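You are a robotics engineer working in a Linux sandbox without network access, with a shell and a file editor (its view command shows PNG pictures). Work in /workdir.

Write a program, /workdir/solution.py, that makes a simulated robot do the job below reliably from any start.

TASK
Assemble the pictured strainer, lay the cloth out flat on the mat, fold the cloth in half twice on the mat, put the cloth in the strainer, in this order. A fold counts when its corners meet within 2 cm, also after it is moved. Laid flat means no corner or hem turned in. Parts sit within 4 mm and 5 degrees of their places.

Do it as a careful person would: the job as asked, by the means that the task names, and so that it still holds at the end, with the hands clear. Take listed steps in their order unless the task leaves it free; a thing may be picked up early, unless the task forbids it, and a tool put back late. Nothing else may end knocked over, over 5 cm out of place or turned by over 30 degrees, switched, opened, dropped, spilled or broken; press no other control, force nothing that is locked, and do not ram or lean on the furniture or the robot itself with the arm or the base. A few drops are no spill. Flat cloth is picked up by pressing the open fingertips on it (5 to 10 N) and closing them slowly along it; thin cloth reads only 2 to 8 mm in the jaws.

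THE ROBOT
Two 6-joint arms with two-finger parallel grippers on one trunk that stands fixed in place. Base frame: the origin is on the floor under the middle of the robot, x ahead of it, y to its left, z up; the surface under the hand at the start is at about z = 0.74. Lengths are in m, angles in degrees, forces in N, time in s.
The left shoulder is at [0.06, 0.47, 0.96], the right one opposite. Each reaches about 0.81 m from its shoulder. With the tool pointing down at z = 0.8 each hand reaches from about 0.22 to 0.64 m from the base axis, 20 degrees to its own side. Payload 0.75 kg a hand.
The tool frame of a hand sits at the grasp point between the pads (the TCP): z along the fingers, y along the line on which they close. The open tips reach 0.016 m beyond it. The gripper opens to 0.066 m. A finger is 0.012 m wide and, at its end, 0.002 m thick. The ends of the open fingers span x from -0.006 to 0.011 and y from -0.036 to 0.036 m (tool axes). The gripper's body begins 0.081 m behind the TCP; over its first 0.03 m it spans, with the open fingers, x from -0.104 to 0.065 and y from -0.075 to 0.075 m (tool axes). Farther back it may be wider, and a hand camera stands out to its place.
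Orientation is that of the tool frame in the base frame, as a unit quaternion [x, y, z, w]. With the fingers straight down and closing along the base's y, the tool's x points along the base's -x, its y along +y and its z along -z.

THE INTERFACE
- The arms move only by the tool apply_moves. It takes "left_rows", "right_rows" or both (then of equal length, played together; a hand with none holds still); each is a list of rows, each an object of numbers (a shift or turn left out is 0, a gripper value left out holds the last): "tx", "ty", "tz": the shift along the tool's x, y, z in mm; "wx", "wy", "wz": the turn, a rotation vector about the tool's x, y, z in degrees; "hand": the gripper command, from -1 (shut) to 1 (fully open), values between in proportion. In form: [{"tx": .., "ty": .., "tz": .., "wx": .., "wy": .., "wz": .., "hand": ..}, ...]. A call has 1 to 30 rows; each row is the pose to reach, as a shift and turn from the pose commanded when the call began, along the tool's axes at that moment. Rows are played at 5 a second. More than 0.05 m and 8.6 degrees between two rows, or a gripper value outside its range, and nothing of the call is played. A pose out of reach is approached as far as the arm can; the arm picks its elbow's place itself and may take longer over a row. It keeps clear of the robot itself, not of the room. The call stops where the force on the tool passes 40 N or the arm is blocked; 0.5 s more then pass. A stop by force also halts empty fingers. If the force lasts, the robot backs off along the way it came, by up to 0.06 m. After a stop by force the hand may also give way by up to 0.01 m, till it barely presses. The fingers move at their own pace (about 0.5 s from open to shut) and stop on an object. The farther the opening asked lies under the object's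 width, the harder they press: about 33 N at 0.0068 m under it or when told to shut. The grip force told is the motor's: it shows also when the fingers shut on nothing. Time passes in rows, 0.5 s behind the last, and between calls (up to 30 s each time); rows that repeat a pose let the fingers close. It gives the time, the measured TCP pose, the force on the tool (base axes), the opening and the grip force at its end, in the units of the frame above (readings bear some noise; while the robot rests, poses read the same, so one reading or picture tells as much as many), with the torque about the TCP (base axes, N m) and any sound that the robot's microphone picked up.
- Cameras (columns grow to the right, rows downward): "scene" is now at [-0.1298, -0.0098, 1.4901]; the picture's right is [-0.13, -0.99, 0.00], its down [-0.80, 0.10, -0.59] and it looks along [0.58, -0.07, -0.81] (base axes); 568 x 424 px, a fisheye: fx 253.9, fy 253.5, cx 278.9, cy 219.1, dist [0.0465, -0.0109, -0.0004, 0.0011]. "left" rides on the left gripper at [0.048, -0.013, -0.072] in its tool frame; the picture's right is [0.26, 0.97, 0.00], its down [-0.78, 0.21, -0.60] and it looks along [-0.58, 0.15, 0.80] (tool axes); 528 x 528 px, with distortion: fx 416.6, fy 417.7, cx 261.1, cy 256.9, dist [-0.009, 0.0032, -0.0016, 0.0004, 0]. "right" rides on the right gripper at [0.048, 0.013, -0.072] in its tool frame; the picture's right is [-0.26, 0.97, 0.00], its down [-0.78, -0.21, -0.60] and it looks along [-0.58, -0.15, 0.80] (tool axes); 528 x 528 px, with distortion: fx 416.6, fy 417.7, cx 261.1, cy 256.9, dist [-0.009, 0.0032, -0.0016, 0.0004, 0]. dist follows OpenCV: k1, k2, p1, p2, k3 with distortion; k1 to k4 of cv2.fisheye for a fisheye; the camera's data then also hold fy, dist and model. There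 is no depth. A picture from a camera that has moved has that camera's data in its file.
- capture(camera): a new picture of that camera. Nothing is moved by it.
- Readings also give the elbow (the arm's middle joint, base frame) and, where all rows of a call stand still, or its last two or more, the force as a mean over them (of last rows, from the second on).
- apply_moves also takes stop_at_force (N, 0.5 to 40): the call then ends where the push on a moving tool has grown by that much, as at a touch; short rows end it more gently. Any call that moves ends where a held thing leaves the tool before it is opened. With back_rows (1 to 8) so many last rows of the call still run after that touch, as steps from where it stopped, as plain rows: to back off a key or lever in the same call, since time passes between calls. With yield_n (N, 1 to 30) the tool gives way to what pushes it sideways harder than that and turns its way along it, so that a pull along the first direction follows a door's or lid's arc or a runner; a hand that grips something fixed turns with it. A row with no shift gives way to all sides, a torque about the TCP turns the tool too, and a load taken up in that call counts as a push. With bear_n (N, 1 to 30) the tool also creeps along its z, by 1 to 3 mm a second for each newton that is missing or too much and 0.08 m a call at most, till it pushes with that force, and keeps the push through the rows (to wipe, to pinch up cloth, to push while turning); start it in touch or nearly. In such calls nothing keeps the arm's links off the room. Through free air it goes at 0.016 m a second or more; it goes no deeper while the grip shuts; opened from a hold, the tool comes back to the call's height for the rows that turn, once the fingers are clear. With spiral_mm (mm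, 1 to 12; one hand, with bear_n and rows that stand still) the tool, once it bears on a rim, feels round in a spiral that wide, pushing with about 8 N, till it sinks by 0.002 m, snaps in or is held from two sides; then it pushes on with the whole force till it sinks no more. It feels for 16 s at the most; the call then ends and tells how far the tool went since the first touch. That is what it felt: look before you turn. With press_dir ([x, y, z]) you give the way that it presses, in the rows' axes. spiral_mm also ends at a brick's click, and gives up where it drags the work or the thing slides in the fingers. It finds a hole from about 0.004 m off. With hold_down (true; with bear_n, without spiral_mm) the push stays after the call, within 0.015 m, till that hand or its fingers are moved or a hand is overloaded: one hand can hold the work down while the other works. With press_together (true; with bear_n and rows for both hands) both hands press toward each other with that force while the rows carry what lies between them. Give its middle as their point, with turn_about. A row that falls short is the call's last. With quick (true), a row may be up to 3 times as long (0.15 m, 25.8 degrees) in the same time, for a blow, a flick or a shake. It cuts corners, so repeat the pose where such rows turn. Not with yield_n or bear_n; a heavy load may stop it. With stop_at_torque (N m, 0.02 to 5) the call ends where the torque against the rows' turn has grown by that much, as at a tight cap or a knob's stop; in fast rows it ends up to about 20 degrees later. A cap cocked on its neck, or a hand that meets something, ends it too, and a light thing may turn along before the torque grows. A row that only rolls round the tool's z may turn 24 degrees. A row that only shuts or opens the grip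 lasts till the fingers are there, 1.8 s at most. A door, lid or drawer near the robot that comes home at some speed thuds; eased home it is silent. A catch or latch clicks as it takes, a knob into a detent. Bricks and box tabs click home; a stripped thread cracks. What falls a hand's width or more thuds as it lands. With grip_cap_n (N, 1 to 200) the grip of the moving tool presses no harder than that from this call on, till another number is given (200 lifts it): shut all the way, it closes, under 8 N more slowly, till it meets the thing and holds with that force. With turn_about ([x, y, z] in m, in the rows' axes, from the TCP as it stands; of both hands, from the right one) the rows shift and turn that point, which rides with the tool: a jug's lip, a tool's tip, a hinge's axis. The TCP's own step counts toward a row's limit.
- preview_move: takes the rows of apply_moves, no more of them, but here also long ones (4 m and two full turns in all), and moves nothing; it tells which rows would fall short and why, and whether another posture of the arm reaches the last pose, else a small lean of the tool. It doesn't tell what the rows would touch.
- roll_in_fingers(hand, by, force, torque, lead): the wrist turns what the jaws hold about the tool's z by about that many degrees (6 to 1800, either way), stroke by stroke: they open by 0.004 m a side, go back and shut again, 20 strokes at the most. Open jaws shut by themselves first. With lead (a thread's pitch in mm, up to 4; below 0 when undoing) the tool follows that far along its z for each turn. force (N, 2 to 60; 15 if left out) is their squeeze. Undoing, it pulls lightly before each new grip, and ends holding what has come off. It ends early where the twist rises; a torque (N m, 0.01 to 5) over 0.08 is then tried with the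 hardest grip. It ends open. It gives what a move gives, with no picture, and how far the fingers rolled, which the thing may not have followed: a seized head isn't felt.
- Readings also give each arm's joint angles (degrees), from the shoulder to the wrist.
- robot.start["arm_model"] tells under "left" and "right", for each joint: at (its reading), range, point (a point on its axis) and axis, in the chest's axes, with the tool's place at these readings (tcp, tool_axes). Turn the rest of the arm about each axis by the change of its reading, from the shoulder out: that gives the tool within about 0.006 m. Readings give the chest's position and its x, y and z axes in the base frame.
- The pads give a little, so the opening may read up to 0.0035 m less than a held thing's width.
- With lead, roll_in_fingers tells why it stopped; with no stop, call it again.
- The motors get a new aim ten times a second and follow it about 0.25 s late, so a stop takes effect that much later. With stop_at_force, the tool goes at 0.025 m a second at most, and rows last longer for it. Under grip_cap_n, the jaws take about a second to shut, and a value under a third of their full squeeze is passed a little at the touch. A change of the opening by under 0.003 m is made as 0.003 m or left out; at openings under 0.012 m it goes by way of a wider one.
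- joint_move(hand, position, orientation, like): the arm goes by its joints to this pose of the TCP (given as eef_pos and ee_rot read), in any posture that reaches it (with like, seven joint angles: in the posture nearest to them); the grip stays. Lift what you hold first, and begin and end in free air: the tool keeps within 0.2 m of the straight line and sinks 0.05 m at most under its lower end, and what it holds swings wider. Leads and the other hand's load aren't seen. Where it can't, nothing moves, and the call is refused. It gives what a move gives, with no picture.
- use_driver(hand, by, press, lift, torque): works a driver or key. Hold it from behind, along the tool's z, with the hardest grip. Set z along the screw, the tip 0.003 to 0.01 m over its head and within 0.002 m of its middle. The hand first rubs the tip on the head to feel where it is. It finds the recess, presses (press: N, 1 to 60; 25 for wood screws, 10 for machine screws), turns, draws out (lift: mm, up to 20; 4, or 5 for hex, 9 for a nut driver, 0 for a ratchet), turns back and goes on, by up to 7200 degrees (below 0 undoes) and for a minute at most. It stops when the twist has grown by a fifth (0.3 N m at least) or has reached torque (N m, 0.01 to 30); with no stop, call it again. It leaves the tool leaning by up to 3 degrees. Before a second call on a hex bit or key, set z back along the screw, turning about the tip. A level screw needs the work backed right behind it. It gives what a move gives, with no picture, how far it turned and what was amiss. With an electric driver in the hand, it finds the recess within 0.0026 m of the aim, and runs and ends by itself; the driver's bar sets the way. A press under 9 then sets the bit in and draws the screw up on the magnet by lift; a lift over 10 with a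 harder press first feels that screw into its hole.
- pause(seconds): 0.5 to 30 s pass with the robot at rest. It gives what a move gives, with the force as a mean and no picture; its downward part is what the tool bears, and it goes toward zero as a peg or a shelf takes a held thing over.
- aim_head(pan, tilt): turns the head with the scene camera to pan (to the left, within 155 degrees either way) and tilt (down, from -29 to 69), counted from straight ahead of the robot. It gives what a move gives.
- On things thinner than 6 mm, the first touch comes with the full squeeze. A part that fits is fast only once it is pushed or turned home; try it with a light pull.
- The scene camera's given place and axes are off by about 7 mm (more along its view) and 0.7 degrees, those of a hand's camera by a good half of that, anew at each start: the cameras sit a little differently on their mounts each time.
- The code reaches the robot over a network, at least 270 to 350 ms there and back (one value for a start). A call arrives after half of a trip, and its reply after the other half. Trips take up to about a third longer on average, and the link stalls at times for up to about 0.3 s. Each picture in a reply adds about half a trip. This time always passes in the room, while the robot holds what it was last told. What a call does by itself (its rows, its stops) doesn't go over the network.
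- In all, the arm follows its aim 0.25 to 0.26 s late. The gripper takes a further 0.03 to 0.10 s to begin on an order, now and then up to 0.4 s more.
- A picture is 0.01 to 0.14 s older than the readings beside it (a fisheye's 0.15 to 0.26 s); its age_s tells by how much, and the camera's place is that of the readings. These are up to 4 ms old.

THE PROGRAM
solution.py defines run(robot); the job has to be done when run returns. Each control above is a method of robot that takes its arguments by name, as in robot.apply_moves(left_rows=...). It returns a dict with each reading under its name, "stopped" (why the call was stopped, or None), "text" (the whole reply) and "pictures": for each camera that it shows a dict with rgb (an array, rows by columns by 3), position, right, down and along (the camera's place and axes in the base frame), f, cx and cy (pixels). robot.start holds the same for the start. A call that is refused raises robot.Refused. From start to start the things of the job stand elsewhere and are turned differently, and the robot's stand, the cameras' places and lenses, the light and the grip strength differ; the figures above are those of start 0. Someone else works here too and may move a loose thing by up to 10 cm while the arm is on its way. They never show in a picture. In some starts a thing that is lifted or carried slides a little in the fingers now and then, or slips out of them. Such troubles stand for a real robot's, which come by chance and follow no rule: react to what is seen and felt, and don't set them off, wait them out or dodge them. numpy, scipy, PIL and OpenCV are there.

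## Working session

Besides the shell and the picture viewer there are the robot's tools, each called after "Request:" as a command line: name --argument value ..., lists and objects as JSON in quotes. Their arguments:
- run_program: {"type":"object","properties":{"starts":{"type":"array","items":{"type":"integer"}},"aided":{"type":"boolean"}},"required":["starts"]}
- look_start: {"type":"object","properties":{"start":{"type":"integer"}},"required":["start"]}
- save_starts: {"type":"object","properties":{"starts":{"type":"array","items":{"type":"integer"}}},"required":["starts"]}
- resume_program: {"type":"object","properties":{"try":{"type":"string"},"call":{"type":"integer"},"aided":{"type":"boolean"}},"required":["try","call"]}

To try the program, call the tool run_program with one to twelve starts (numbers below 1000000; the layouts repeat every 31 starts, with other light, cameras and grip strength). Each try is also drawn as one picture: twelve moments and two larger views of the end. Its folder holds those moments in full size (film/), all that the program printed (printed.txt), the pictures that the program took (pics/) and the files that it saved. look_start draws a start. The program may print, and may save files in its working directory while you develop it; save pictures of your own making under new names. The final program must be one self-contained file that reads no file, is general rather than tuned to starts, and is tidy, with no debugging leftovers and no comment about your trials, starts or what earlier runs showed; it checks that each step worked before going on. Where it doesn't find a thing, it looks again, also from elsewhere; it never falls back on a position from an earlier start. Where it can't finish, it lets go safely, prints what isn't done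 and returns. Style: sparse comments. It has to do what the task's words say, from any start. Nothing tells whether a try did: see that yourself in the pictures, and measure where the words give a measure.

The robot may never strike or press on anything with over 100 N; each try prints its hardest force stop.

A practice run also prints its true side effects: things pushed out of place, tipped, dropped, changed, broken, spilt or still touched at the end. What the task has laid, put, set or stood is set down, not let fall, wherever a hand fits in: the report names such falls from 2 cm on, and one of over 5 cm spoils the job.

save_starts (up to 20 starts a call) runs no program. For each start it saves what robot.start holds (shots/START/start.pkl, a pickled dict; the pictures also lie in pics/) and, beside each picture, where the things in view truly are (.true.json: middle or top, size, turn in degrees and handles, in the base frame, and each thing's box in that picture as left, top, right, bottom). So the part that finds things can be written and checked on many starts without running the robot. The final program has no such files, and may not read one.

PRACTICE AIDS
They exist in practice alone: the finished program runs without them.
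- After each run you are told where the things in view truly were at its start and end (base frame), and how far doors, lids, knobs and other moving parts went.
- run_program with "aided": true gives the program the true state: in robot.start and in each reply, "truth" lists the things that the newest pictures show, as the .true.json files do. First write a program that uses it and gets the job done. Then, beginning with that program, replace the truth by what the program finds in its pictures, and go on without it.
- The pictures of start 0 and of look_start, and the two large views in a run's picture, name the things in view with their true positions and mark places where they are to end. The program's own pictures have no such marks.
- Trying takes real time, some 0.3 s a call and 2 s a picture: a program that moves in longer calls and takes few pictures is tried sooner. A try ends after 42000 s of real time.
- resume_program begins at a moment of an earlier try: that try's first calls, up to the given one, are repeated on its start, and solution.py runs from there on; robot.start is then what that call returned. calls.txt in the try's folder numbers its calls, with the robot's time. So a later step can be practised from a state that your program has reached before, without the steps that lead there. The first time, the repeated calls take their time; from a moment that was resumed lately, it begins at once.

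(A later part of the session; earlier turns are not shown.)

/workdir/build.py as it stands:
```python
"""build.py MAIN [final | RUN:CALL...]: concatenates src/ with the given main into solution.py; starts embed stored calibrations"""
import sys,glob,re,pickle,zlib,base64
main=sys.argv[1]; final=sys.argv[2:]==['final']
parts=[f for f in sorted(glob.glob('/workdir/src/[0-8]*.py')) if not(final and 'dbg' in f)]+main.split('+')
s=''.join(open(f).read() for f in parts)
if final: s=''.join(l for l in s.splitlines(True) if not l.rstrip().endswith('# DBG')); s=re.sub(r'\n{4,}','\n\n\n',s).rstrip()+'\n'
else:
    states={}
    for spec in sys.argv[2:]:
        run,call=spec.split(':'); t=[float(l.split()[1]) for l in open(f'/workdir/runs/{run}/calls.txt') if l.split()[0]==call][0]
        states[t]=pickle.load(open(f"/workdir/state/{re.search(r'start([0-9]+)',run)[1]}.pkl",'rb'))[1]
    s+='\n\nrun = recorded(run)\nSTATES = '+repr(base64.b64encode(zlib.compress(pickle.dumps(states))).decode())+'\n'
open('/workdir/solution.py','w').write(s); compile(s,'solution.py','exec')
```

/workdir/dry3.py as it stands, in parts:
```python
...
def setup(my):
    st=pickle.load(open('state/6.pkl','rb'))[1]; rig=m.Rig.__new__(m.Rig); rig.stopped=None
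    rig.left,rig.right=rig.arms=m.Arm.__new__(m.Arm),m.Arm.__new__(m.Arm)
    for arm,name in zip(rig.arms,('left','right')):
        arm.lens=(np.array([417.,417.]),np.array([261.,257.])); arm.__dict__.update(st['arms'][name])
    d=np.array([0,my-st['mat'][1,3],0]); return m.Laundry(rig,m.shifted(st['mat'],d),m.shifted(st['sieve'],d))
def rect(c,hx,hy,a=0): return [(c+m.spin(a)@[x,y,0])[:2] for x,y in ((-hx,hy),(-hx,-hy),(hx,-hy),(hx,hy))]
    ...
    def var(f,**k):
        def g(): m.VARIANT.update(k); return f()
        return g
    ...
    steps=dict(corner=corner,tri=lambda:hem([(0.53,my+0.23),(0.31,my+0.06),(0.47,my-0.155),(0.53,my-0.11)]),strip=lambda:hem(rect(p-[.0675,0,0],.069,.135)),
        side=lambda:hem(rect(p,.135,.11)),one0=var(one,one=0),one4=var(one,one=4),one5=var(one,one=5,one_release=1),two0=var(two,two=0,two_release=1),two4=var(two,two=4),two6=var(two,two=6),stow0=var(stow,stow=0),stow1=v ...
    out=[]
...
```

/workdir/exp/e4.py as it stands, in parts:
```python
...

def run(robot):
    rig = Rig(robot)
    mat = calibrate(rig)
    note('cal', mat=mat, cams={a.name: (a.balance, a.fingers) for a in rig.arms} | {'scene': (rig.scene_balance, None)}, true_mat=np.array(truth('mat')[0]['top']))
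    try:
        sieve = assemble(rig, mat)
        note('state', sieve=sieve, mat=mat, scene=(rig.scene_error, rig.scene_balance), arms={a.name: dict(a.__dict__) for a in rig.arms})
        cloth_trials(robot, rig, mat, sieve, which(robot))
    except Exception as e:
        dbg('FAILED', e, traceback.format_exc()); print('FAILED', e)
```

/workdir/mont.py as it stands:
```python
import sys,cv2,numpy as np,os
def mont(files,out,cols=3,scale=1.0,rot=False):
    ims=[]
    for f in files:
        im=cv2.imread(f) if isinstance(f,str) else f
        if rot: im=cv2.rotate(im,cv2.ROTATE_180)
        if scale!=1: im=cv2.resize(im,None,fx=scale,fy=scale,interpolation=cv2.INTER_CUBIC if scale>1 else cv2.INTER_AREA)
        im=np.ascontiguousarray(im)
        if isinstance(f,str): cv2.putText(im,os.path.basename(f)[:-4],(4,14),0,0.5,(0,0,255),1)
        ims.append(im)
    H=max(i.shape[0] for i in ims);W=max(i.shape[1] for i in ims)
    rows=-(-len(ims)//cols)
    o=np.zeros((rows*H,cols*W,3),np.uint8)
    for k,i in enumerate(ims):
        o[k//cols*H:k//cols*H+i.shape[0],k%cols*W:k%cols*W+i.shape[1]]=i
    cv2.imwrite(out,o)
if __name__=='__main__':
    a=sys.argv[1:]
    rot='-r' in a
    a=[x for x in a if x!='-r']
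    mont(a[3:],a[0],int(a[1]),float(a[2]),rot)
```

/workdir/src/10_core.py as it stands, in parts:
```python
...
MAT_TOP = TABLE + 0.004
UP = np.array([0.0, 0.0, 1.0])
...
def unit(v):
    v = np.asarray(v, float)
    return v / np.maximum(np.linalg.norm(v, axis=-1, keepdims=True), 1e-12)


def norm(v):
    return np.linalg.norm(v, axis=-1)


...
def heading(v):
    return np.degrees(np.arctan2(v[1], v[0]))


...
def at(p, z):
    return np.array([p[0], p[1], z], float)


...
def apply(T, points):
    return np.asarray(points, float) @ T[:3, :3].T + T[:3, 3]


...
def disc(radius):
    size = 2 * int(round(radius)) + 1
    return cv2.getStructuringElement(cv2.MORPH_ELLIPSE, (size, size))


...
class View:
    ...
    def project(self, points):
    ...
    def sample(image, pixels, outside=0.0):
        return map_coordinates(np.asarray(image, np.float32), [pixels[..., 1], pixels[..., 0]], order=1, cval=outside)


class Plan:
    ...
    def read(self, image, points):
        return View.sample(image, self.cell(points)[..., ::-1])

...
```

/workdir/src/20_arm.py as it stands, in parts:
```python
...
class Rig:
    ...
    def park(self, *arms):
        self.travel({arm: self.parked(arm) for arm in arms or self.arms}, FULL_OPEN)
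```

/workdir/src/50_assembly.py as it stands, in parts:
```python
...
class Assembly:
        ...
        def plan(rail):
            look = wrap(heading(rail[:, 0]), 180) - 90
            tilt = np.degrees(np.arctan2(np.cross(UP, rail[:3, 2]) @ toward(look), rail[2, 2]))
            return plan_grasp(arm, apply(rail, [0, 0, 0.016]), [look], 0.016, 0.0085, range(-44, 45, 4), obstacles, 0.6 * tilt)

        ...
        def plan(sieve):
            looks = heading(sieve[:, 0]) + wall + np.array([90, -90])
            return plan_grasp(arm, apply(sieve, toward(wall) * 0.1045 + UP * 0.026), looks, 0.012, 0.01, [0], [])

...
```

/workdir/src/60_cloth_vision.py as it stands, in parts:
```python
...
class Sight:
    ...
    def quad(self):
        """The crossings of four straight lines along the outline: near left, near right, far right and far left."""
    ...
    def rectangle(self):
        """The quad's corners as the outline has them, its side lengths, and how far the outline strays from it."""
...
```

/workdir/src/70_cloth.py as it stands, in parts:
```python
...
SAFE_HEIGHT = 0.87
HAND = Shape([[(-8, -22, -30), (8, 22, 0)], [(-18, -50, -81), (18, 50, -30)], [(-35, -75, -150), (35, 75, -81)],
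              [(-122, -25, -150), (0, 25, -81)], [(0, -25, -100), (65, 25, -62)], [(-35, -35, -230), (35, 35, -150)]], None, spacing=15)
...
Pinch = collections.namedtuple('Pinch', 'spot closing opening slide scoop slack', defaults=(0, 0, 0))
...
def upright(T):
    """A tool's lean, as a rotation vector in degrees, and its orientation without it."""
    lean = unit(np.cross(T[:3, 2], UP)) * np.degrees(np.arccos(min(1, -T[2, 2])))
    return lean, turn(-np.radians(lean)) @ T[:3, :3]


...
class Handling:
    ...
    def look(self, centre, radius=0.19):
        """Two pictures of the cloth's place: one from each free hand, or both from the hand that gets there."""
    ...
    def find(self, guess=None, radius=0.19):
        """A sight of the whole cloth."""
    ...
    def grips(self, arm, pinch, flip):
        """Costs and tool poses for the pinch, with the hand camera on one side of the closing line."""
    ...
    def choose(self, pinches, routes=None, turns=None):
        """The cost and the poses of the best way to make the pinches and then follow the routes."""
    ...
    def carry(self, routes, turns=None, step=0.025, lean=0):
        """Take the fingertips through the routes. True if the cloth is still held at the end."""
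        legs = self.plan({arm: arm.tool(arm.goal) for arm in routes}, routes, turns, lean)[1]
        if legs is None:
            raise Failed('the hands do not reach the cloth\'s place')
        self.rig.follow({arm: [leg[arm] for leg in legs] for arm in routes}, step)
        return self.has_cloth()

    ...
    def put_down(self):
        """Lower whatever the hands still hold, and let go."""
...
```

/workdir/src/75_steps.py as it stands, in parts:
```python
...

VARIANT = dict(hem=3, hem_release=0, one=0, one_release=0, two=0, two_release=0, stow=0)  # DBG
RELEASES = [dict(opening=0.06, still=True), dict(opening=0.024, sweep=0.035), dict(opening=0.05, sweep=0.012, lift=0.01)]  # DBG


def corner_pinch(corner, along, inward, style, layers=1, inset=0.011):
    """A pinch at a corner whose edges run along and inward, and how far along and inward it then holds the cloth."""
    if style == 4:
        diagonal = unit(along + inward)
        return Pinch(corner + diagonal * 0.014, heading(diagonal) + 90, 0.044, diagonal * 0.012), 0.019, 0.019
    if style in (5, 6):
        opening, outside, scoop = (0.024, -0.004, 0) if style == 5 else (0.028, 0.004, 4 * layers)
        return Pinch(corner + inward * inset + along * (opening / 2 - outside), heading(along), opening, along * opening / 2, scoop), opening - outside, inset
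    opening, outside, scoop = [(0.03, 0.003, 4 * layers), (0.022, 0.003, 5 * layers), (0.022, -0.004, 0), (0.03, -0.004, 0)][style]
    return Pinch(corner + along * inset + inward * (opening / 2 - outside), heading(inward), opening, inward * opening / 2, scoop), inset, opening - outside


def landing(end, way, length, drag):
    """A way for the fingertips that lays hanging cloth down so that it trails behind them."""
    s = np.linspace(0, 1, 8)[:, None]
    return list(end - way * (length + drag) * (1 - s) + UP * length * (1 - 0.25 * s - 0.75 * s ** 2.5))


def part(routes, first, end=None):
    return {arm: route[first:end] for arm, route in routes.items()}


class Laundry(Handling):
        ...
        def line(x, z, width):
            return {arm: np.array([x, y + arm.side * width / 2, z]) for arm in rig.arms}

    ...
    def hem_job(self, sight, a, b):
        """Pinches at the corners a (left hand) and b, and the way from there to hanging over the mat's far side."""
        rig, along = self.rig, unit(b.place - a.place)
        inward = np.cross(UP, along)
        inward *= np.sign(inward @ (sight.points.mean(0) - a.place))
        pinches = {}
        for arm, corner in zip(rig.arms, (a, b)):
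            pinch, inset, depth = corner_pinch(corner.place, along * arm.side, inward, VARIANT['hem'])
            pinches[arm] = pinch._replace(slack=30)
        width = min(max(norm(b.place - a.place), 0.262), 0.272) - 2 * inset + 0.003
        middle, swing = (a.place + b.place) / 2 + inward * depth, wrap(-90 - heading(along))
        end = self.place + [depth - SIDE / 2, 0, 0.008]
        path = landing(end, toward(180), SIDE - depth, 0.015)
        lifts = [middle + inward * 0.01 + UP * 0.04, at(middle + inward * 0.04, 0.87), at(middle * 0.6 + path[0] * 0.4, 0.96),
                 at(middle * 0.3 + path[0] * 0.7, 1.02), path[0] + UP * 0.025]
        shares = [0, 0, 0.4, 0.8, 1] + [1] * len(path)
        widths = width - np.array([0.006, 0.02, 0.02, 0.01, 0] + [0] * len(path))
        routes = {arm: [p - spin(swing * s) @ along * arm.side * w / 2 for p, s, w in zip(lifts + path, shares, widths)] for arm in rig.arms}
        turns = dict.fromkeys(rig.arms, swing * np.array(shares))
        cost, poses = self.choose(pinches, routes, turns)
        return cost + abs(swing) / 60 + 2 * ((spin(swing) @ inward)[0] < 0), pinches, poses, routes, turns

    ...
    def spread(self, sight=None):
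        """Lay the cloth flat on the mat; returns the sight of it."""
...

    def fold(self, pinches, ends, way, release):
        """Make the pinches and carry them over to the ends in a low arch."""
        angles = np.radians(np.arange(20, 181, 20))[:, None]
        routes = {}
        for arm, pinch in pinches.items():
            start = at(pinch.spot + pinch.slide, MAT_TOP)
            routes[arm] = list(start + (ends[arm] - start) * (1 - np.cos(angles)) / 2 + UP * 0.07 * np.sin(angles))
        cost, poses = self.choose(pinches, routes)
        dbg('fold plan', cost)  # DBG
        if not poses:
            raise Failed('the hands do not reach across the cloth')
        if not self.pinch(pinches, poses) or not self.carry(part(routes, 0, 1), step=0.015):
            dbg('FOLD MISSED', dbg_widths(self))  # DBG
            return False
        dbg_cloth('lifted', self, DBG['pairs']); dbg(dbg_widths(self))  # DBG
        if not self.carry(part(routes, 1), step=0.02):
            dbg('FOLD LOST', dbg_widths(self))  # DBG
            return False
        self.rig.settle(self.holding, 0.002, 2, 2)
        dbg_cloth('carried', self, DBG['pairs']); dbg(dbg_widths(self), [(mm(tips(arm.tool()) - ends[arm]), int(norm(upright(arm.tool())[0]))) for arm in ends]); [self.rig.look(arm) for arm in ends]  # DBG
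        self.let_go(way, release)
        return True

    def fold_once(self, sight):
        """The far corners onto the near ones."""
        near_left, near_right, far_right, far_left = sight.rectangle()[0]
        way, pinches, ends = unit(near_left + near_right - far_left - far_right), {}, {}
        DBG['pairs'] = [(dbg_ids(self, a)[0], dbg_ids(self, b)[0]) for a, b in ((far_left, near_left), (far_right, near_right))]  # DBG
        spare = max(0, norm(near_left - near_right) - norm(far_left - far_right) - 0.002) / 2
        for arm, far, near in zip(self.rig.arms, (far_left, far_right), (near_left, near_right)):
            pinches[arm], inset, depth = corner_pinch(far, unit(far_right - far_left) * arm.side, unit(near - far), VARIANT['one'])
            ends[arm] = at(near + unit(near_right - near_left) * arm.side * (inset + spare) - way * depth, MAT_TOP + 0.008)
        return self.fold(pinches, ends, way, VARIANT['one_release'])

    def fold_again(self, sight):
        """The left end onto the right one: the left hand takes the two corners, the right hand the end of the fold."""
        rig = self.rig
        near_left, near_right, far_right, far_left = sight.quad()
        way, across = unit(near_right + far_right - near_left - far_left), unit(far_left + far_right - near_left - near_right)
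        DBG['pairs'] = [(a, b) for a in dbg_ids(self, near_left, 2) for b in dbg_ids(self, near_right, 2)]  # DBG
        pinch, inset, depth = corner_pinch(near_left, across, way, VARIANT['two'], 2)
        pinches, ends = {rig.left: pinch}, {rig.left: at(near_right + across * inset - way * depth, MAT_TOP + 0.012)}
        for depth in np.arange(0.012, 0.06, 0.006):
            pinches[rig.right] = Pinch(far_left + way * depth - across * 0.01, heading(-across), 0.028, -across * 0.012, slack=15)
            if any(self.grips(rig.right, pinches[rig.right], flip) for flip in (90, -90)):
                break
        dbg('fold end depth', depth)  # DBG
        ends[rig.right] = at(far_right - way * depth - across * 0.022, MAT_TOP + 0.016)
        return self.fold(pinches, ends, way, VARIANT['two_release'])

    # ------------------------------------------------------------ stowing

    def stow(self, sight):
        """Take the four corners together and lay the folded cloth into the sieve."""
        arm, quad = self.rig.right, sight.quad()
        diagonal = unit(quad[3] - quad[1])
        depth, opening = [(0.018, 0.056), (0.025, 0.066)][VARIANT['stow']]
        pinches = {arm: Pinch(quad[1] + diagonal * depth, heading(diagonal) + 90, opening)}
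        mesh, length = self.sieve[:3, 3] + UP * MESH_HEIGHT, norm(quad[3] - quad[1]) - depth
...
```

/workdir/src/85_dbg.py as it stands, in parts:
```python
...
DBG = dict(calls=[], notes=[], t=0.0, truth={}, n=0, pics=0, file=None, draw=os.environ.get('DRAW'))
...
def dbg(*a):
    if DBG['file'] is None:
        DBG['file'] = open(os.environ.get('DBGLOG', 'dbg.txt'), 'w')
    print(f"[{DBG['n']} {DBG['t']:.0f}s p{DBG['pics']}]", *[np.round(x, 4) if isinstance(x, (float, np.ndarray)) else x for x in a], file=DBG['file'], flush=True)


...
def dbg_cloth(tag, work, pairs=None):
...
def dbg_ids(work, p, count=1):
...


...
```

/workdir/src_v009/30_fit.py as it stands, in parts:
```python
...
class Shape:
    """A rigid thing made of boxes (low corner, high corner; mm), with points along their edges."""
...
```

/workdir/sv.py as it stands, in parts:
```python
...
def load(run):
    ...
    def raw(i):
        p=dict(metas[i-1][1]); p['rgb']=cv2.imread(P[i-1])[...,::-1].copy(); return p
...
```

```bash
cd /workdir && python3 - <<'EOF'
def rep(a,b):
    global s
    assert s.count(a)==1,(s.count(a),a); s=s.replace(a,b)
p='src/75_steps.py'; s=open(p).read()
a=s.index("def corner_pinch("); b=s.index("def landing(")
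s=s[:a]+'''# How far along and inward the cloth is held (mm), the closing's angle from inward, opening, slide and scoop.
STYLES = [(20, 20, 45, 22, 11, 0), (20, 20, 45, 22, 11, 3), (18, 18, 45, 30, 15, 4), (12, 25, 0, 22, 11, 2), (25, 12, 90, 22, 11, 2), (14, 14, 45, 24, 12, 4),
          (20, 20, 45, 36, 18, 6), (14, 26, 0, 32, 16, 8), (14, 14, 135, 50, 0, 0), (22, 22, 45, 26, 13, 3), (11, 26, 0, 22, 11, 0), (11, 34, 0, 30, 15, 0)]


def corner_pinch(corner, along, inward, style):
    """A pinch at a corner whose edges run along and inward, and how far along and inward it then holds the cloth."""
    inset, depth, angle, opening, slide, scoop = STYLES[style]
    closing = heading(inward * np.cos(np.radians(angle)) + along * np.sin(np.radians(angle)))
    return Pinch(corner + (along * inset + inward * depth) / 1000, closing, opening / 1000, slide / 1000, scoop, 45), inset / 1000, depth / 1000


'''+s[b:]
rep("RELEASES = [dict(opening=0.06, still=True), dict(opening=0.024, sweep=0.035), dict(opening=0.05, sweep=0.012, lift=0.01)]","RELEASES = [dict(opening=0.06, still=True), dict(opening=0.024, sweep=0.035), dict(opening=0.05, sweep=0.012, lift=0.01), dict(opening=0.02, sweep=0.03, lift=0.005)]")
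rep("            pinches[arm] = pinch._replace(slack=30)\n","            pinches[arm] = pinch\n")
rep("        if not self.carry(part(routes, 1), step=0.02):","        if not self.carry(part(routes, 1), step=0.02, lean=np.cross(-way, UP) * 45 * (release == 3)):")
a=s.index("    def fold(self"); b=s.index("        dbg('fold plan'")
s=s[:a]+'''    def fold_job(self, pinches, ends):
        """The cost, poses and routes for making the pinches and carrying them over to the ends in a low arch."""
        angles = np.radians(np.arange(20, 181, 20))[:, None]
        routes = {}
        for arm, pinch in pinches.items():
            start = at(pinch.spot, MAT_TOP)
            routes[arm] = list(start + (ends[arm] - start) * (1 - np.cos(angles)) / 2 + UP * 0.07 * np.sin(angles))
        return self.choose(pinches, routes) + (pinches, routes)

    def fold(self, job, way, release):
        cost, poses, pinches, routes = job
        ends = {arm: route[-1] for arm, route in (routes or {}).items()}  # DBG
'''+s[b:]
rep("return self.fold(pinches, ends, way, VARIANT['one_release'])","return self.fold(self.fold_job(pinches, ends), way, VARIANT['one_release'])")
a=s.index("    def fold_again("); b=s.index("    # ------------------------------------------------------------ stowing")
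s=s[:a]+'''    def fold_again(self, sight):
        """The left end onto the right one: one hand takes the two corners, the other the end of the fold."""
        near_left, near_right, far_right, far_left = sight.quad()
        way, across = unit(near_right + far_right - near_left - far_left), unit(far_left + far_right - near_left - near_right)
        DBG['pairs'] = [(a, b) for a in dbg_ids(self, near_left, 2) for b in dbg_ids(self, near_right, 2)]  # DBG
        corners, inset, depth = corner_pinch(near_left, across, way, VARIANT['two'])
        end, best = at(near_right + across * inset - way * depth, MAT_TOP + 0.012), (np.inf, None, None, None)
        for depth, (near, far) in itertools.product((0.014, 0.024, 0.034, 0.044), itertools.permutations(self.rig.arms)):
            if depth * 100 < best[0] - 3:
                crease = Pinch(far_left + way * depth - across * 0.022, heading(-across), 0.028, 0.012, 0, 30)
                job = self.fold_job({near: corners, far: crease}, {near: end, far: at(far_right - way * depth - across * 0.022, MAT_TOP + 0.016)})
                dbg('fold two', near.name, depth, job[0])  # DBG
                best = min(best, (job[0] + depth * 100,) + job[1:], key=lambda b: b[0])
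        return self.fold(best, way, VARIANT['two_release'])

'''+s[b:]
rep("VARIANT = dict(hem=3,","VARIANT = dict(hem=10,")
rep("two=0, two_release","two=6, two_release")
open(p,'w').write(s)
p='exp/e4.py'; s=open(p).read()
s='''

def cloth_trials(robot, rig, mat, sieve, s, plan='1 12 12 12s', limit=1900):
    work = Laundry(rig, mat, sieve)
    sight = None

    def attempt(step):
        try:
            done = step(sight)
        except Failed as e:
            dbg('TROUBLE', e); done = False
        if work.holding:
            work.put_down()
        return done

    for t, steps in enumerate(plan.split()):
        k = s * 4 + t
        VARIANT.update(hem=(10, 11, 1)[k % 3], hem_release=(k // 3) % 3, one=(k + k // 6) % 6, one_release=(k + k // 4) % 4,
                       two=6 + (k + k // 4) % 4, two_release=(k + k // 16) % 4, stow=s % 2)
        dbg('VARIANT', s, t, VARIANT)
        for _ in range(3):
            if DBG['t'] > limit:
                return
            sight = work.spread(sight)
            dbg_cloth('FLAT', work)
            done = attempt(work.fold_once)
            sight = work.find(work.place - [0.06 * done, 0, 0], 0.17 if done else 0.19)
            if done:
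                break
            VARIANT['one'] = (VARIANT['one'] + 1) % 6; dbg('VARIANT', s, t, VARIANT)
        q, sides, stray = sight.rectangle()
        dbg_cloth('FOLD1', work, DBG['pairs']); dbg('strip', sight.area, np.round(sides * 1000), stray)
        if '2' in steps and sight.area < 0.6:
            done = attempt(work.fold_again)
            sight = work.find(work.place - [0.06, 0.06 * done, 0], 0.14 if done else 0.19)
            q, sides, stray = sight.rectangle()
            dbg_cloth('FOLD2', work, DBG['pairs']); dbg('square', done, sight.area, np.round(sides * 1000), stray)
            if ('s' in steps or DBG['t'] > limit - 150) and sight.area < 0.36:
                done = attempt(work.stow)
                sight = work.look(sieve[:3, 3], 0.13)
                dbg_cloth('STOWED', work, []); dbg(done, sight.area)
                break
    rig.park()


'''+s[s.index("def run(robot)"):]
open(p,'w').write(s)
s=open('dry3.py').read()
rep("one0=var(one,one=0),one4=var(one,one=4),one5=var(one,one=5,one_release=1),two0=var(two,two=0,two_release=1),two4=var(two,two=4),two6=var(two,two=6)","one2=var(one,one=2,one_release=3),one3=var(one,one=3,one_release=0),one4=var(one,one=4,one_release=1),two6=var(two,two=6,two_release=3),two7=var(two,two=7,two_release=1),two8=var(two,two=8)")
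open('dry3.py','w').write(s)
EOF
python3 build.py exp/e4.py && timeout 570 python3 dry3.py one2 one3 one4 two6 two7 two8 tri; grep -E "=====|fold (two|plan)" /tmp/dbg.txt | sed -E 's/\[0 0s p0\] //' | tr '\n' ';' | sed 's/=====/\n/g'
```

```text
-0.05 tri True rows 119 cpu 2.3 {'jump': 0.149, 'gap': 0.01}
-0.05 one2 FAILED the left arm does not reach its way rows 93 cpu 1.1 {'jump': 0.221, 'gap': 0.011}
-0.05 one3 True rows 92 cpu 1.8 {'jump': 0.28, 'gap': 0.009}
-0.05 one4 True rows 86 cpu 1.2 {'jump': 0.209, 'gap': 0.011}
-0.05 two6 FAILED the right arm does not reach its way rows 92 cpu 31.1 {'jump': 0.173, 'gap': 0.0}
-0.05 two7 True rows 141 cpu 34.5 {'jump': 0.271, 'gap': 0.002}
-0.05 two8 True rows 127 cpu 32.7 {'jump': 0.2, 'gap': 0.0}
0 tri True rows 116 cpu 2.5 {'jump': 0.175, 'gap': 0.02}
0 one2 FAILED the left arm does not reach its way rows 92 cpu 1.1 {'jump': 0.215, 'gap': 0.011}
0 one3 True rows 93 cpu 1.7 {'jump': 0.214, 'gap': 0.009}
0 one4 True rows 84 cpu 1.2 {'jump': 0.159, 'gap': 0.011}
0 two6 True rows 104 cpu 29.5 {'jump': 0.224, 'gap': 0.0}
0 two7 True rows 144 cpu 31.3 {'jump': 0.318, 'gap': 0.0}
0 two8 True rows 139 cpu 26.7 {'jump': 0.244, 'gap': 0.003}
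0.05 tri True rows 117 cpu 2.2 {'jump': 0.227, 'gap': 0.02}
0.05 one2 FAILED the left arm does not reach its way rows 65 cpu 1.1 {'jump': 0.29, 'gap': 0.007}
0.05 one3 True rows 93 cpu 1.4 {'jump': 0.167, 'gap': 0.018}
0.05 one4 True rows 87 cpu 1.2 {'jump': 0.202, 'gap': 0.008}
0.05 two6 FAILED the right arm does not reach its way rows 95 cpu 30.1 {'jump': 0.316, 'gap': 0.0}
0.05 two7 True rows 150 cpu 29.7 {'jump': 0.171, 'gap': 0.0}
0.05 two8 True rows 117 cpu 28.8 {'jump': 0.19, 'gap': 0.004}
0.1 tri True rows 124 cpu 1.8 {'jump': 0.225, 'gap': 0.008}
0.1 one2 FAILED the hands do not reach across the cloth rows 15 cpu 0.9 {'jump': 0.127, 'gap': 0.021}
0.1 one3 FAILED the hands do not reach across the cloth rows 1 cpu 0.9 {'jump': 0.0, 'gap': 0.023}
0.1 one4 FAILED the hands do not reach across the cloth rows 1 cpu 0.9 {'jump': 0.0, 'gap': 0.023}
0.1 two6 True rows 93 cpu 22.5 {'jump': 0.345, 'gap': 0.0}
0.1 two7 True rows 122 cpu 8.1 {'jump': 0.29, 'gap': 0.0}
0.1 two8 True rows 125 cpu 13.6 {'jump': 0.268, 'gap': 0.002}

 -0.05 tri;
 -0.05 one2;fold plan 2.0426;
 -0.05 one3;fold plan 2.6699;
 -0.05 one4;fold plan 2.5722;
 -0.05 two6;fold two left 0.014 10.302;fold two right 0.014 8.3558;fold two left 0.024 9.6001;fold two right 0.024 7.9429;fold two left 0.034 9.6566;fold two right 0.034 7.8316;fold two left 0.044 9.5513;fold two right 0.044 7.3097;fold plan 9.7558;
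 -0.05 two7;fold two left 0.014 9.4096;fold two right 0.014 9.7484;fold two left 0.024 9.0203;fold two right 0.024 9.3949;fold two left 0.034 9.3619;fold two right 0.034 9.1173;fold two left 0.044 9.2845;fold two right 0.044 8.9297;fold plan 10.8096;
 -0.05 two8;fold two left 0.014 10.513;fold two right 0.014 10.0815;fold two left 0.024 10.0939;fold two right 0.024 9.8284;fold two left 0.034 8.1824;fold two right 0.034 9.5548;fold two left 0.044 7.8276;fold two right 0.044 9.3818;fold plan 11.4815;
 0 tri;
 0 one2;fold plan 2.1761;
 0 one3;fold plan 2.7094;
 0 one4;fold plan 2.5283;
 0 two6;fold two left 0.014 11.4234;fold two right 0.014 7.9646;fold two left 0.024 9.8928;fold two right 0.024 7.6741;fold two left 0.034 9.8133;fold two right 0.034 7.572;fold two left 0.044 9.652;fold two right 0.044 7.0973;fold plan 9.3646;
 0 two7;fold two left 0.014 9.9595;fold two right 0.014 9.5464;fold two left 0.024 9.2744;fold two right 0.024 9.3004;fold two left 0.034 9.9664;fold two right 0.034 9.1336;fold two left 0.044 9.5742;fold two right 0.044 8.9958;fold plan 10.9464;
 0 two8;fold two left 0.014 10.8716;fold two right 0.014 11.4009;fold two left 0.024 10.0216;fold two right 0.024 11.5272;fold two left 0.034 10.6003;fold two right 0.034 11.6012;fold two left 0.044 7.8337;fold two right 0.044 11.8634;fold plan 12.2337;
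 0.05 tri;
 0.05 one2;fold plan 5.3533;
 0.05 one3;fold plan 3.8982;
 0.05 one4;fold plan 4.1979;
 0.05 two6;fold two left 0.014 13.8092;fold two right 0.014 7.952;fold two left 0.024 12.9253;fold two right 0.024 7.7939;fold two left 0.034 9.696;fold two right 0.034 7.8118;fold two left 0.044 9.5342;fold two right 0.044 7.2801;fold plan 9.352;
 0.05 two7;fold two left 0.014 10.4719;fold two right 0.014 10.3993;fold two left 0.024 10.0301;fold two right 0.024 10.2286;fold two left 0.034 9.6272;fold two right 0.034 10.2324;fold two left 0.044 9.4231;fold two right 0.044 10.1247;fold plan 11.7993;
 0.05 two8;fold two left 0.014 12.88;fold two right 0.014 11.7761;fold two left 0.024 11.7246;fold two right 0.024 11.8601;fold two left 0.034 10.4681;fold two right 0.034 12.0945;fold two left 0.044 8.5769;fold two right 0.044 11.9866;fold plan 12.9769;
 0.1 tri;
 0.1 one2;fold plan inf;
 0.1 one3;fold plan inf;
 0.1 one4;fold plan inf;
 0.1 two6;fold two left 0.014 inf;fold two right 0.014 8.7497;fold two left 0.024 inf;fold two right 0.024 8.6378;fold two left 0.034 inf;fold two right 0.034 8.474;fold two left 0.044 15.1959;fold two right 0.044 8.3419;fold plan 10.1497;
 0.1 two7;fold two left 0.014 inf;fold two right 0.014 inf;fold two left 0.024 inf;fold two right 0.024 inf;fold two left 0.034 inf;fold two right 0.034 inf;fold two left 0.044 12.4703;fold two right 0.044 inf;fold plan 16.8703;
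 0.1 two8;fold two left 0.014 inf;fold two right 0.014 12.0525;fold two left 0.024 inf;fold two right 0.024 11.6964;fold two left 0.034 inf;fold two right 0.034 11.7591;fold two left 0.044 13.0866;fold two right 0.044 12.2679;fold plan 13.4525;
```

```bash
cd /workdir && cat > t9.py <<'EOF'
import sv,pickle,numpy as np,cv2,itertools
from mont import mont
m=sv.m
run='009_start6'
mat,get,S=sv.load(run)
notes=pickle.load(open(f'runs/{run}/log.pkl','rb'))[2]
T=None; out=[]
for t,n,k in notes:
    if t=='play' and k['arm']=='right': T=k['T']
    if t=='view' and k['arm']=='left' and k['index']>21 and T is not None: out.append((k['index'],T))
ims=[]
for i,T in out:
    v=get(i); u=v.project(m.apply(T,[[0,0,-0.09]]))[0]
    if not(60<u[0]<470 and 40<u[1]<470): continue
    im=np.ascontiguousarray(np.uint8(255*(v.raw[...,::-1]/255.)**0.5))
    for b,col in zip(m.HAND.boxes,[(0,0,255),(0,255,0),(255,0,0),(0,255,255),(255,0,255),(255,255,0)]):
        C=np.array(list(itertools.product(*b.T))); U=v.project(m.apply(T,C))
        for a,c in itertools.combinations(range(8),2):
            if (C[a]!=C[c]).sum()==1: cv2.line(im,tuple(np.int32(U[a])),tuple(np.int32(U[c])),col,1,cv2.LINE_AA)
    im=cv2.rotate(im,cv2.ROTATE_180); cv2.putText(im,str(i),(4,24),0,0.9,(0,0,255),2); ims.append(im)
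print(len(ims)); mont(ims[:2]+ims[-6:-2],'v/a.png',3,0.95)
EOF
python3 t9.py
```

```text
10
```

View /workdir/v/a.png

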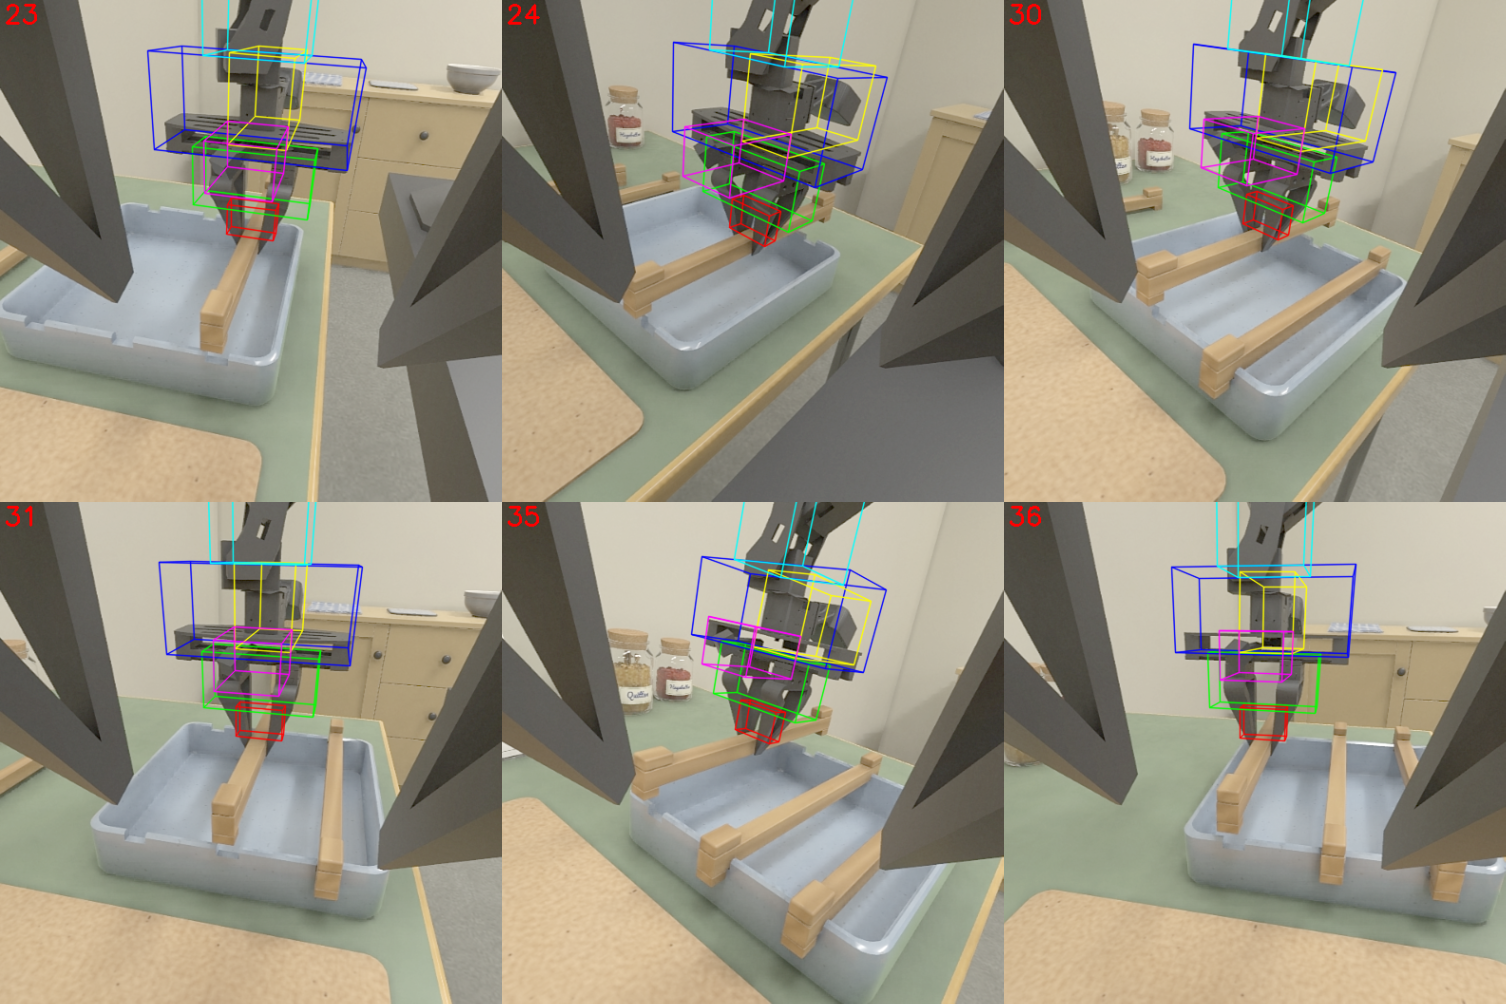

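```bash
cd /workdir && python3 - <<'EOF'
def rep(a,b):
    global s
    assert s.count(a)==1,(s.count(a),a); s=s.replace(a,b)
p='src/70_cloth.py'; s=open(p).read()
a=s.index("HAND = Shape("); b=s.index("LEANS =")
s=s[:a]+'''HAND = Shape([[(-8, -22, -30), (8, 22, 0)], [(-18, -46, -81), (18, 46, -30)], [(-35, -76, -102), (35, 76, -79)],
              [(-122, -25, -150), (0, 25, -95)], [(30, -27, -100), (65, 27, -66)], [(-35, -35, -230), (35, 35, -100)]], None, spacing=15)
'''+s[b:]
open(p,'w').write(s)
EOF
python3 build.py exp/e4.py; cat > t7.py <<'EOF'
import dry3, numpy as np, itertools
m=dry3.m
for my in (-0.05,0.05,0.1,0.15):
    w=dry3.setup(my)
    for dx,dy in itertools.product((-0.024,-0.034),(-0.035,-0.02,0,0.02) if my>0 else (0.03,0)):
        out=[]
        for rot in (-3,3):
            nl,nr,fr,fl=[m.at(p,m.MAT_TOP) for p in dry3.rect(w.middle+[dx,dy,0],.135,.135,rot)]
            for name,arm,c,al,inw,styles in (('R1',w.rig.right,fr,fl-fr,nr-fr,(2,3,4)),('L1',w.rig.left,fl,fr-fl,nl-fl,(2,)),('R2',w.rig.right,nl,fl-nl,nr-nl,(6,))):
                r=[]
                for st in styles:
                    pinch=m.corner_pinch(c,m.unit(al),m.unit(inw),st)[0]
                    g=sorted(w.grips(arm,pinch,90)+w.grips(arm,pinch,-90),key=lambda x:x[0])
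                    r.append('%.1f/%d'%(g[0][0],m.norm(m.upright(g[0][1])[0])) if g else '--')
                out.append(name+' '+' '.join(r))
        print(my,dx,dy,' | '.join(out),flush=True)
EOF
python3 t7.py
```

```text
-0.05 -0.024 0.03 R1 0.7/12 0.4/1 0.9/12 | L1 1.0/12 | R2 1.1/18 | R1 1.0/12 1.1/12 1.2/18 | L1 0.6/12 | R2 0.7/13
-0.05 -0.024 0 R1 1.0/7 0.5/1 0.9/12 | L1 1.0/18 | R2 0.8/13 | R1 1.0/12 0.5/1 1.1/18 | L1 0.6/12 | R2 0.4/8
-0.05 -0.034 0.03 R1 0.4/7 0.4/1 0.6/6 | L1 0.7/12 | R2 1.1/18 | R1 0.7/12 0.8/6 0.9/12 | L1 0.3/7 | R2 0.8/13
-0.05 -0.034 0 R1 0.7/7 0.5/1 0.6/6 | L1 1.0/18 | R2 0.5/8 | R1 0.7/12 0.5/1 0.8/12 | L1 0.6/12 | R2 0.4/8
0.05 -0.024 -0.035 R1 1.8/7 1.7/12 2.8/6 | L1 1.0/12 | R2 1.7/30 | R1 2.7/12 2.6/12 3.4/12 | L1 0.7/12 | R2 1.4/24
0.05 -0.024 -0.02 R1 2.5/12 1.7/12 2.5/12 | L1 1.0/12 | R2 2.0/36 | R1 1.0/12 3.0/12 2.9/24 | L1 0.7/12 | R2 1.7/30
0.05 -0.024 0 R1 3.7/18 2.0/12 1.3/18 | L1 1.0/12 | R2 2.9/36 | R1 1.0/18 3.5/18 1.6/24 | L1 0.7/12 | R2 2.0/36
0.05 -0.024 0.02 R1 0.9/18 2.2/24 1.6/24 | L1 1.0/12 | R2 3.8/36 | R1 1.3/24 2.8/30 1.8/30 | L1 0.7/12 | R2 2.8/36
0.05 -0.034 -0.035 R1 1.8/7 2.2/6 3.7/6 | L1 0.7/12 | R2 1.7/30 | R1 2.4/12 3.6/6 3.4/18 | L1 0.4/7 | R2 1.4/24
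0.05 -0.034 -0.02 R1 1.8/7 2.5/6 1.2/6 | L1 0.7/12 | R2 2.6/30 | R1 1.2/12 2.4/24 2.3/18 | L1 0.4/7 | R2 1.4/24
0.05 -0.034 0 R1 1.7/7 2.5/12 1.0/12 | L1 0.7/12 | R2 2.9/36 | R1 1.6/18 2.4/18 1.2/18 | L1 0.4/7 | R2 2.5/30
0.05 -0.034 0.02 R1 0.7/12 1.3/18 1.3/18 | L1 0.7/12 | R2 3.2/42 | R1 1.0/18 2.5/24 1.5/24 | L1 0.4/7 | R2 2.9/36
0.1 -0.024 -0.035 R1 -- 4.5/12 -- | L1 1.0/12 | R2 3.2/42 | R1 -- -- -- | L1 0.7/12 | R2 2.8/36
0.1 -0.024 -0.02 R1 -- 3.9/18 -- | L1 1.0/12 | R2 4.1/42 | R1 -- -- 4.3/24 | L1 0.7/12 | R2 3.1/42
0.1 -0.024 0 R1 -- -- 2.9/36 | L1 1.0/12 | R2 -- | R1 2.7/24 -- -- | L1 0.7/12 | R2 4.2/42
0.1 -0.024 0.02 R1 1.6/24 -- 5.2/30 | L1 1.1/12 | R2 -- | R1 1.9/30 5.1/30 4.4/36 | L1 0.7/12 | R2 --
0.1 -0.034 -0.035 R1 -- 4.7/12 -- | L1 0.7/12 | R2 3.2/42 | R1 -- 6.1/18 -- | L1 0.4/7 | R2 2.6/30
0.1 -0.034 -0.02 R1 -- 4.2/12 -- | L1 0.8/12 | R2 4.1/42 | R1 -- -- -- | L1 0.4/7 | R2 2.9/36
0.1 -0.034 0 R1 -- -- 2.1/30 | L1 0.8/12 | R2 -- | R1 -- -- -- | L1 0.4/7 | R2 4.2/42
0.1 -0.034 0.02 R1 4.9/30 -- 3.9/24 | L1 0.8/12 | R2 -- | R1 1.9/30 4.3/24 3.7/30 | L1 0.4/7 | R2 --
0.15 -0.024 -0.035 R1 -- -- -- | L1 1.1/12 | R2 -- | R1 -- -- -- | L1 0.7/12 | R2 --
0.15 -0.024 -0.02 R1 -- -- -- | L1 1.1/12 | R2 -- | R1 -- -- -- | L1 0.7/12 | R2 --
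0.15 -0.024 0 R1 -- -- -- | L1 1.1/12 | R2 -- | R1 -- -- -- | L1 0.8/12 | R2 --
0.15 -0.024 0.02 R1 -- -- -- | L1 1.1/12 | R2 -- | R1 -- -- -- | L1 0.8/12 | R2 --
0.15 -0.034 -0.035 R1 -- -- -- | L1 0.8/12 | R2 -- | R1 -- -- -- | L1 0.4/7 | R2 --
0.15 -0.034 -0.02 R1 -- -- -- | L1 0.8/12 | R2 -- | R1 -- -- -- | L1 0.4/7 | R2 --
0.15 -0.034 0 R1 -- -- -- | L1 0.8/12 | R2 -- | R1 -- -- -- | L1 0.5/7 | R2 --
0.15 -0.034 0.02 R1 -- -- -- | L1 0.8/12 | R2 -- | R1 -- -- -- | L1 0.5/7 | R2 --
```

```bash
cd /workdir && cat > t9.py <<'EOF'
import sv,pickle,numpy as np,cv2,itertools,json,glob
from mont import mont
m=sv.m
g=np.mgrid[-135:90:2.5,-90:91:2.5,-190:20:2.5].transpose(1,2,3,0)/1000
votes=np.zeros(g.shape[:3]); n=0
for run in ('009_start6','009_start3','009_start7','009_start11','009_start2'):
    mat,get,S=sv.load(run)
    notes=pickle.load(open(f'runs/{run}/log.pkl','rb'))[2]
    T=None; out=[]
    for t,_,k in notes:
        if t=='play' and k['arm']=='right': T=k['T']; w=k['width']
        if t=='view' and k['arm']=='left' and k['index']>21 and T is not None and w<0.02: out.append((k['index'],T))
    for i,T in out:
        v=get(i); u=v.project(m.apply(T,[[0,0,-0.09]]))[0]
        if not(20<u[0]<500 and 20<u[1]<500): continue
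        uv=v.project(m.apply(T,g.reshape(-1,3)))
        dark=cv2.dilate(np.uint8(v.raw.max(2)<75),m.disc(2))
        votes+=(v.sample(dark,uv,1)<0.5).reshape(votes.shape); n+=1
print(n)
occ=votes<=3
ims=[]
for ax in (1,0,2):
    im=cv2.resize(np.uint8(255-200*occ.any(ax)).T,None,fx=6,fy=6,interpolation=0); im=cv2.cvtColor(im,cv2.COLOR_GRAY2BGR)
    keep=[k for k in range(3) if k!=ax]; o=np.array([-135,-90,-190.])
    for b in m.HAND.boxes*1000: cv2.rectangle(im,tuple(np.int32((b[0]-o)[keep]*2.4+3)),tuple(np.int32((b[1]-o)[keep]*2.4+3)),(0,0,255),1)
    ims.append(cv2.copyMakeBorder(im,0,510-im.shape[0],0,545-im.shape[1],0))
mont(ims,'v/a.png',3,0.9)
print([json.load(open(f)) and [round(t['top'][1],2) for t in (lambda j:j if isinstance(j,list) else j.get('things',j))(json.load(open(f))) if t['name']=='mat'] for s in range(16) for f in glob.glob(f'shots/{s}/pics/*scene*.true.json')])
EOF
python3 t9.py
```

```text
62
[[-0.05], [0.1], [0.05], [-0.05], [0.05], [-0.05], [-0.05], [-0.05], [-0.05], [0.0], [-0.05], [0.05], [0.05], [0.05], [0.05], [0.0]]
```

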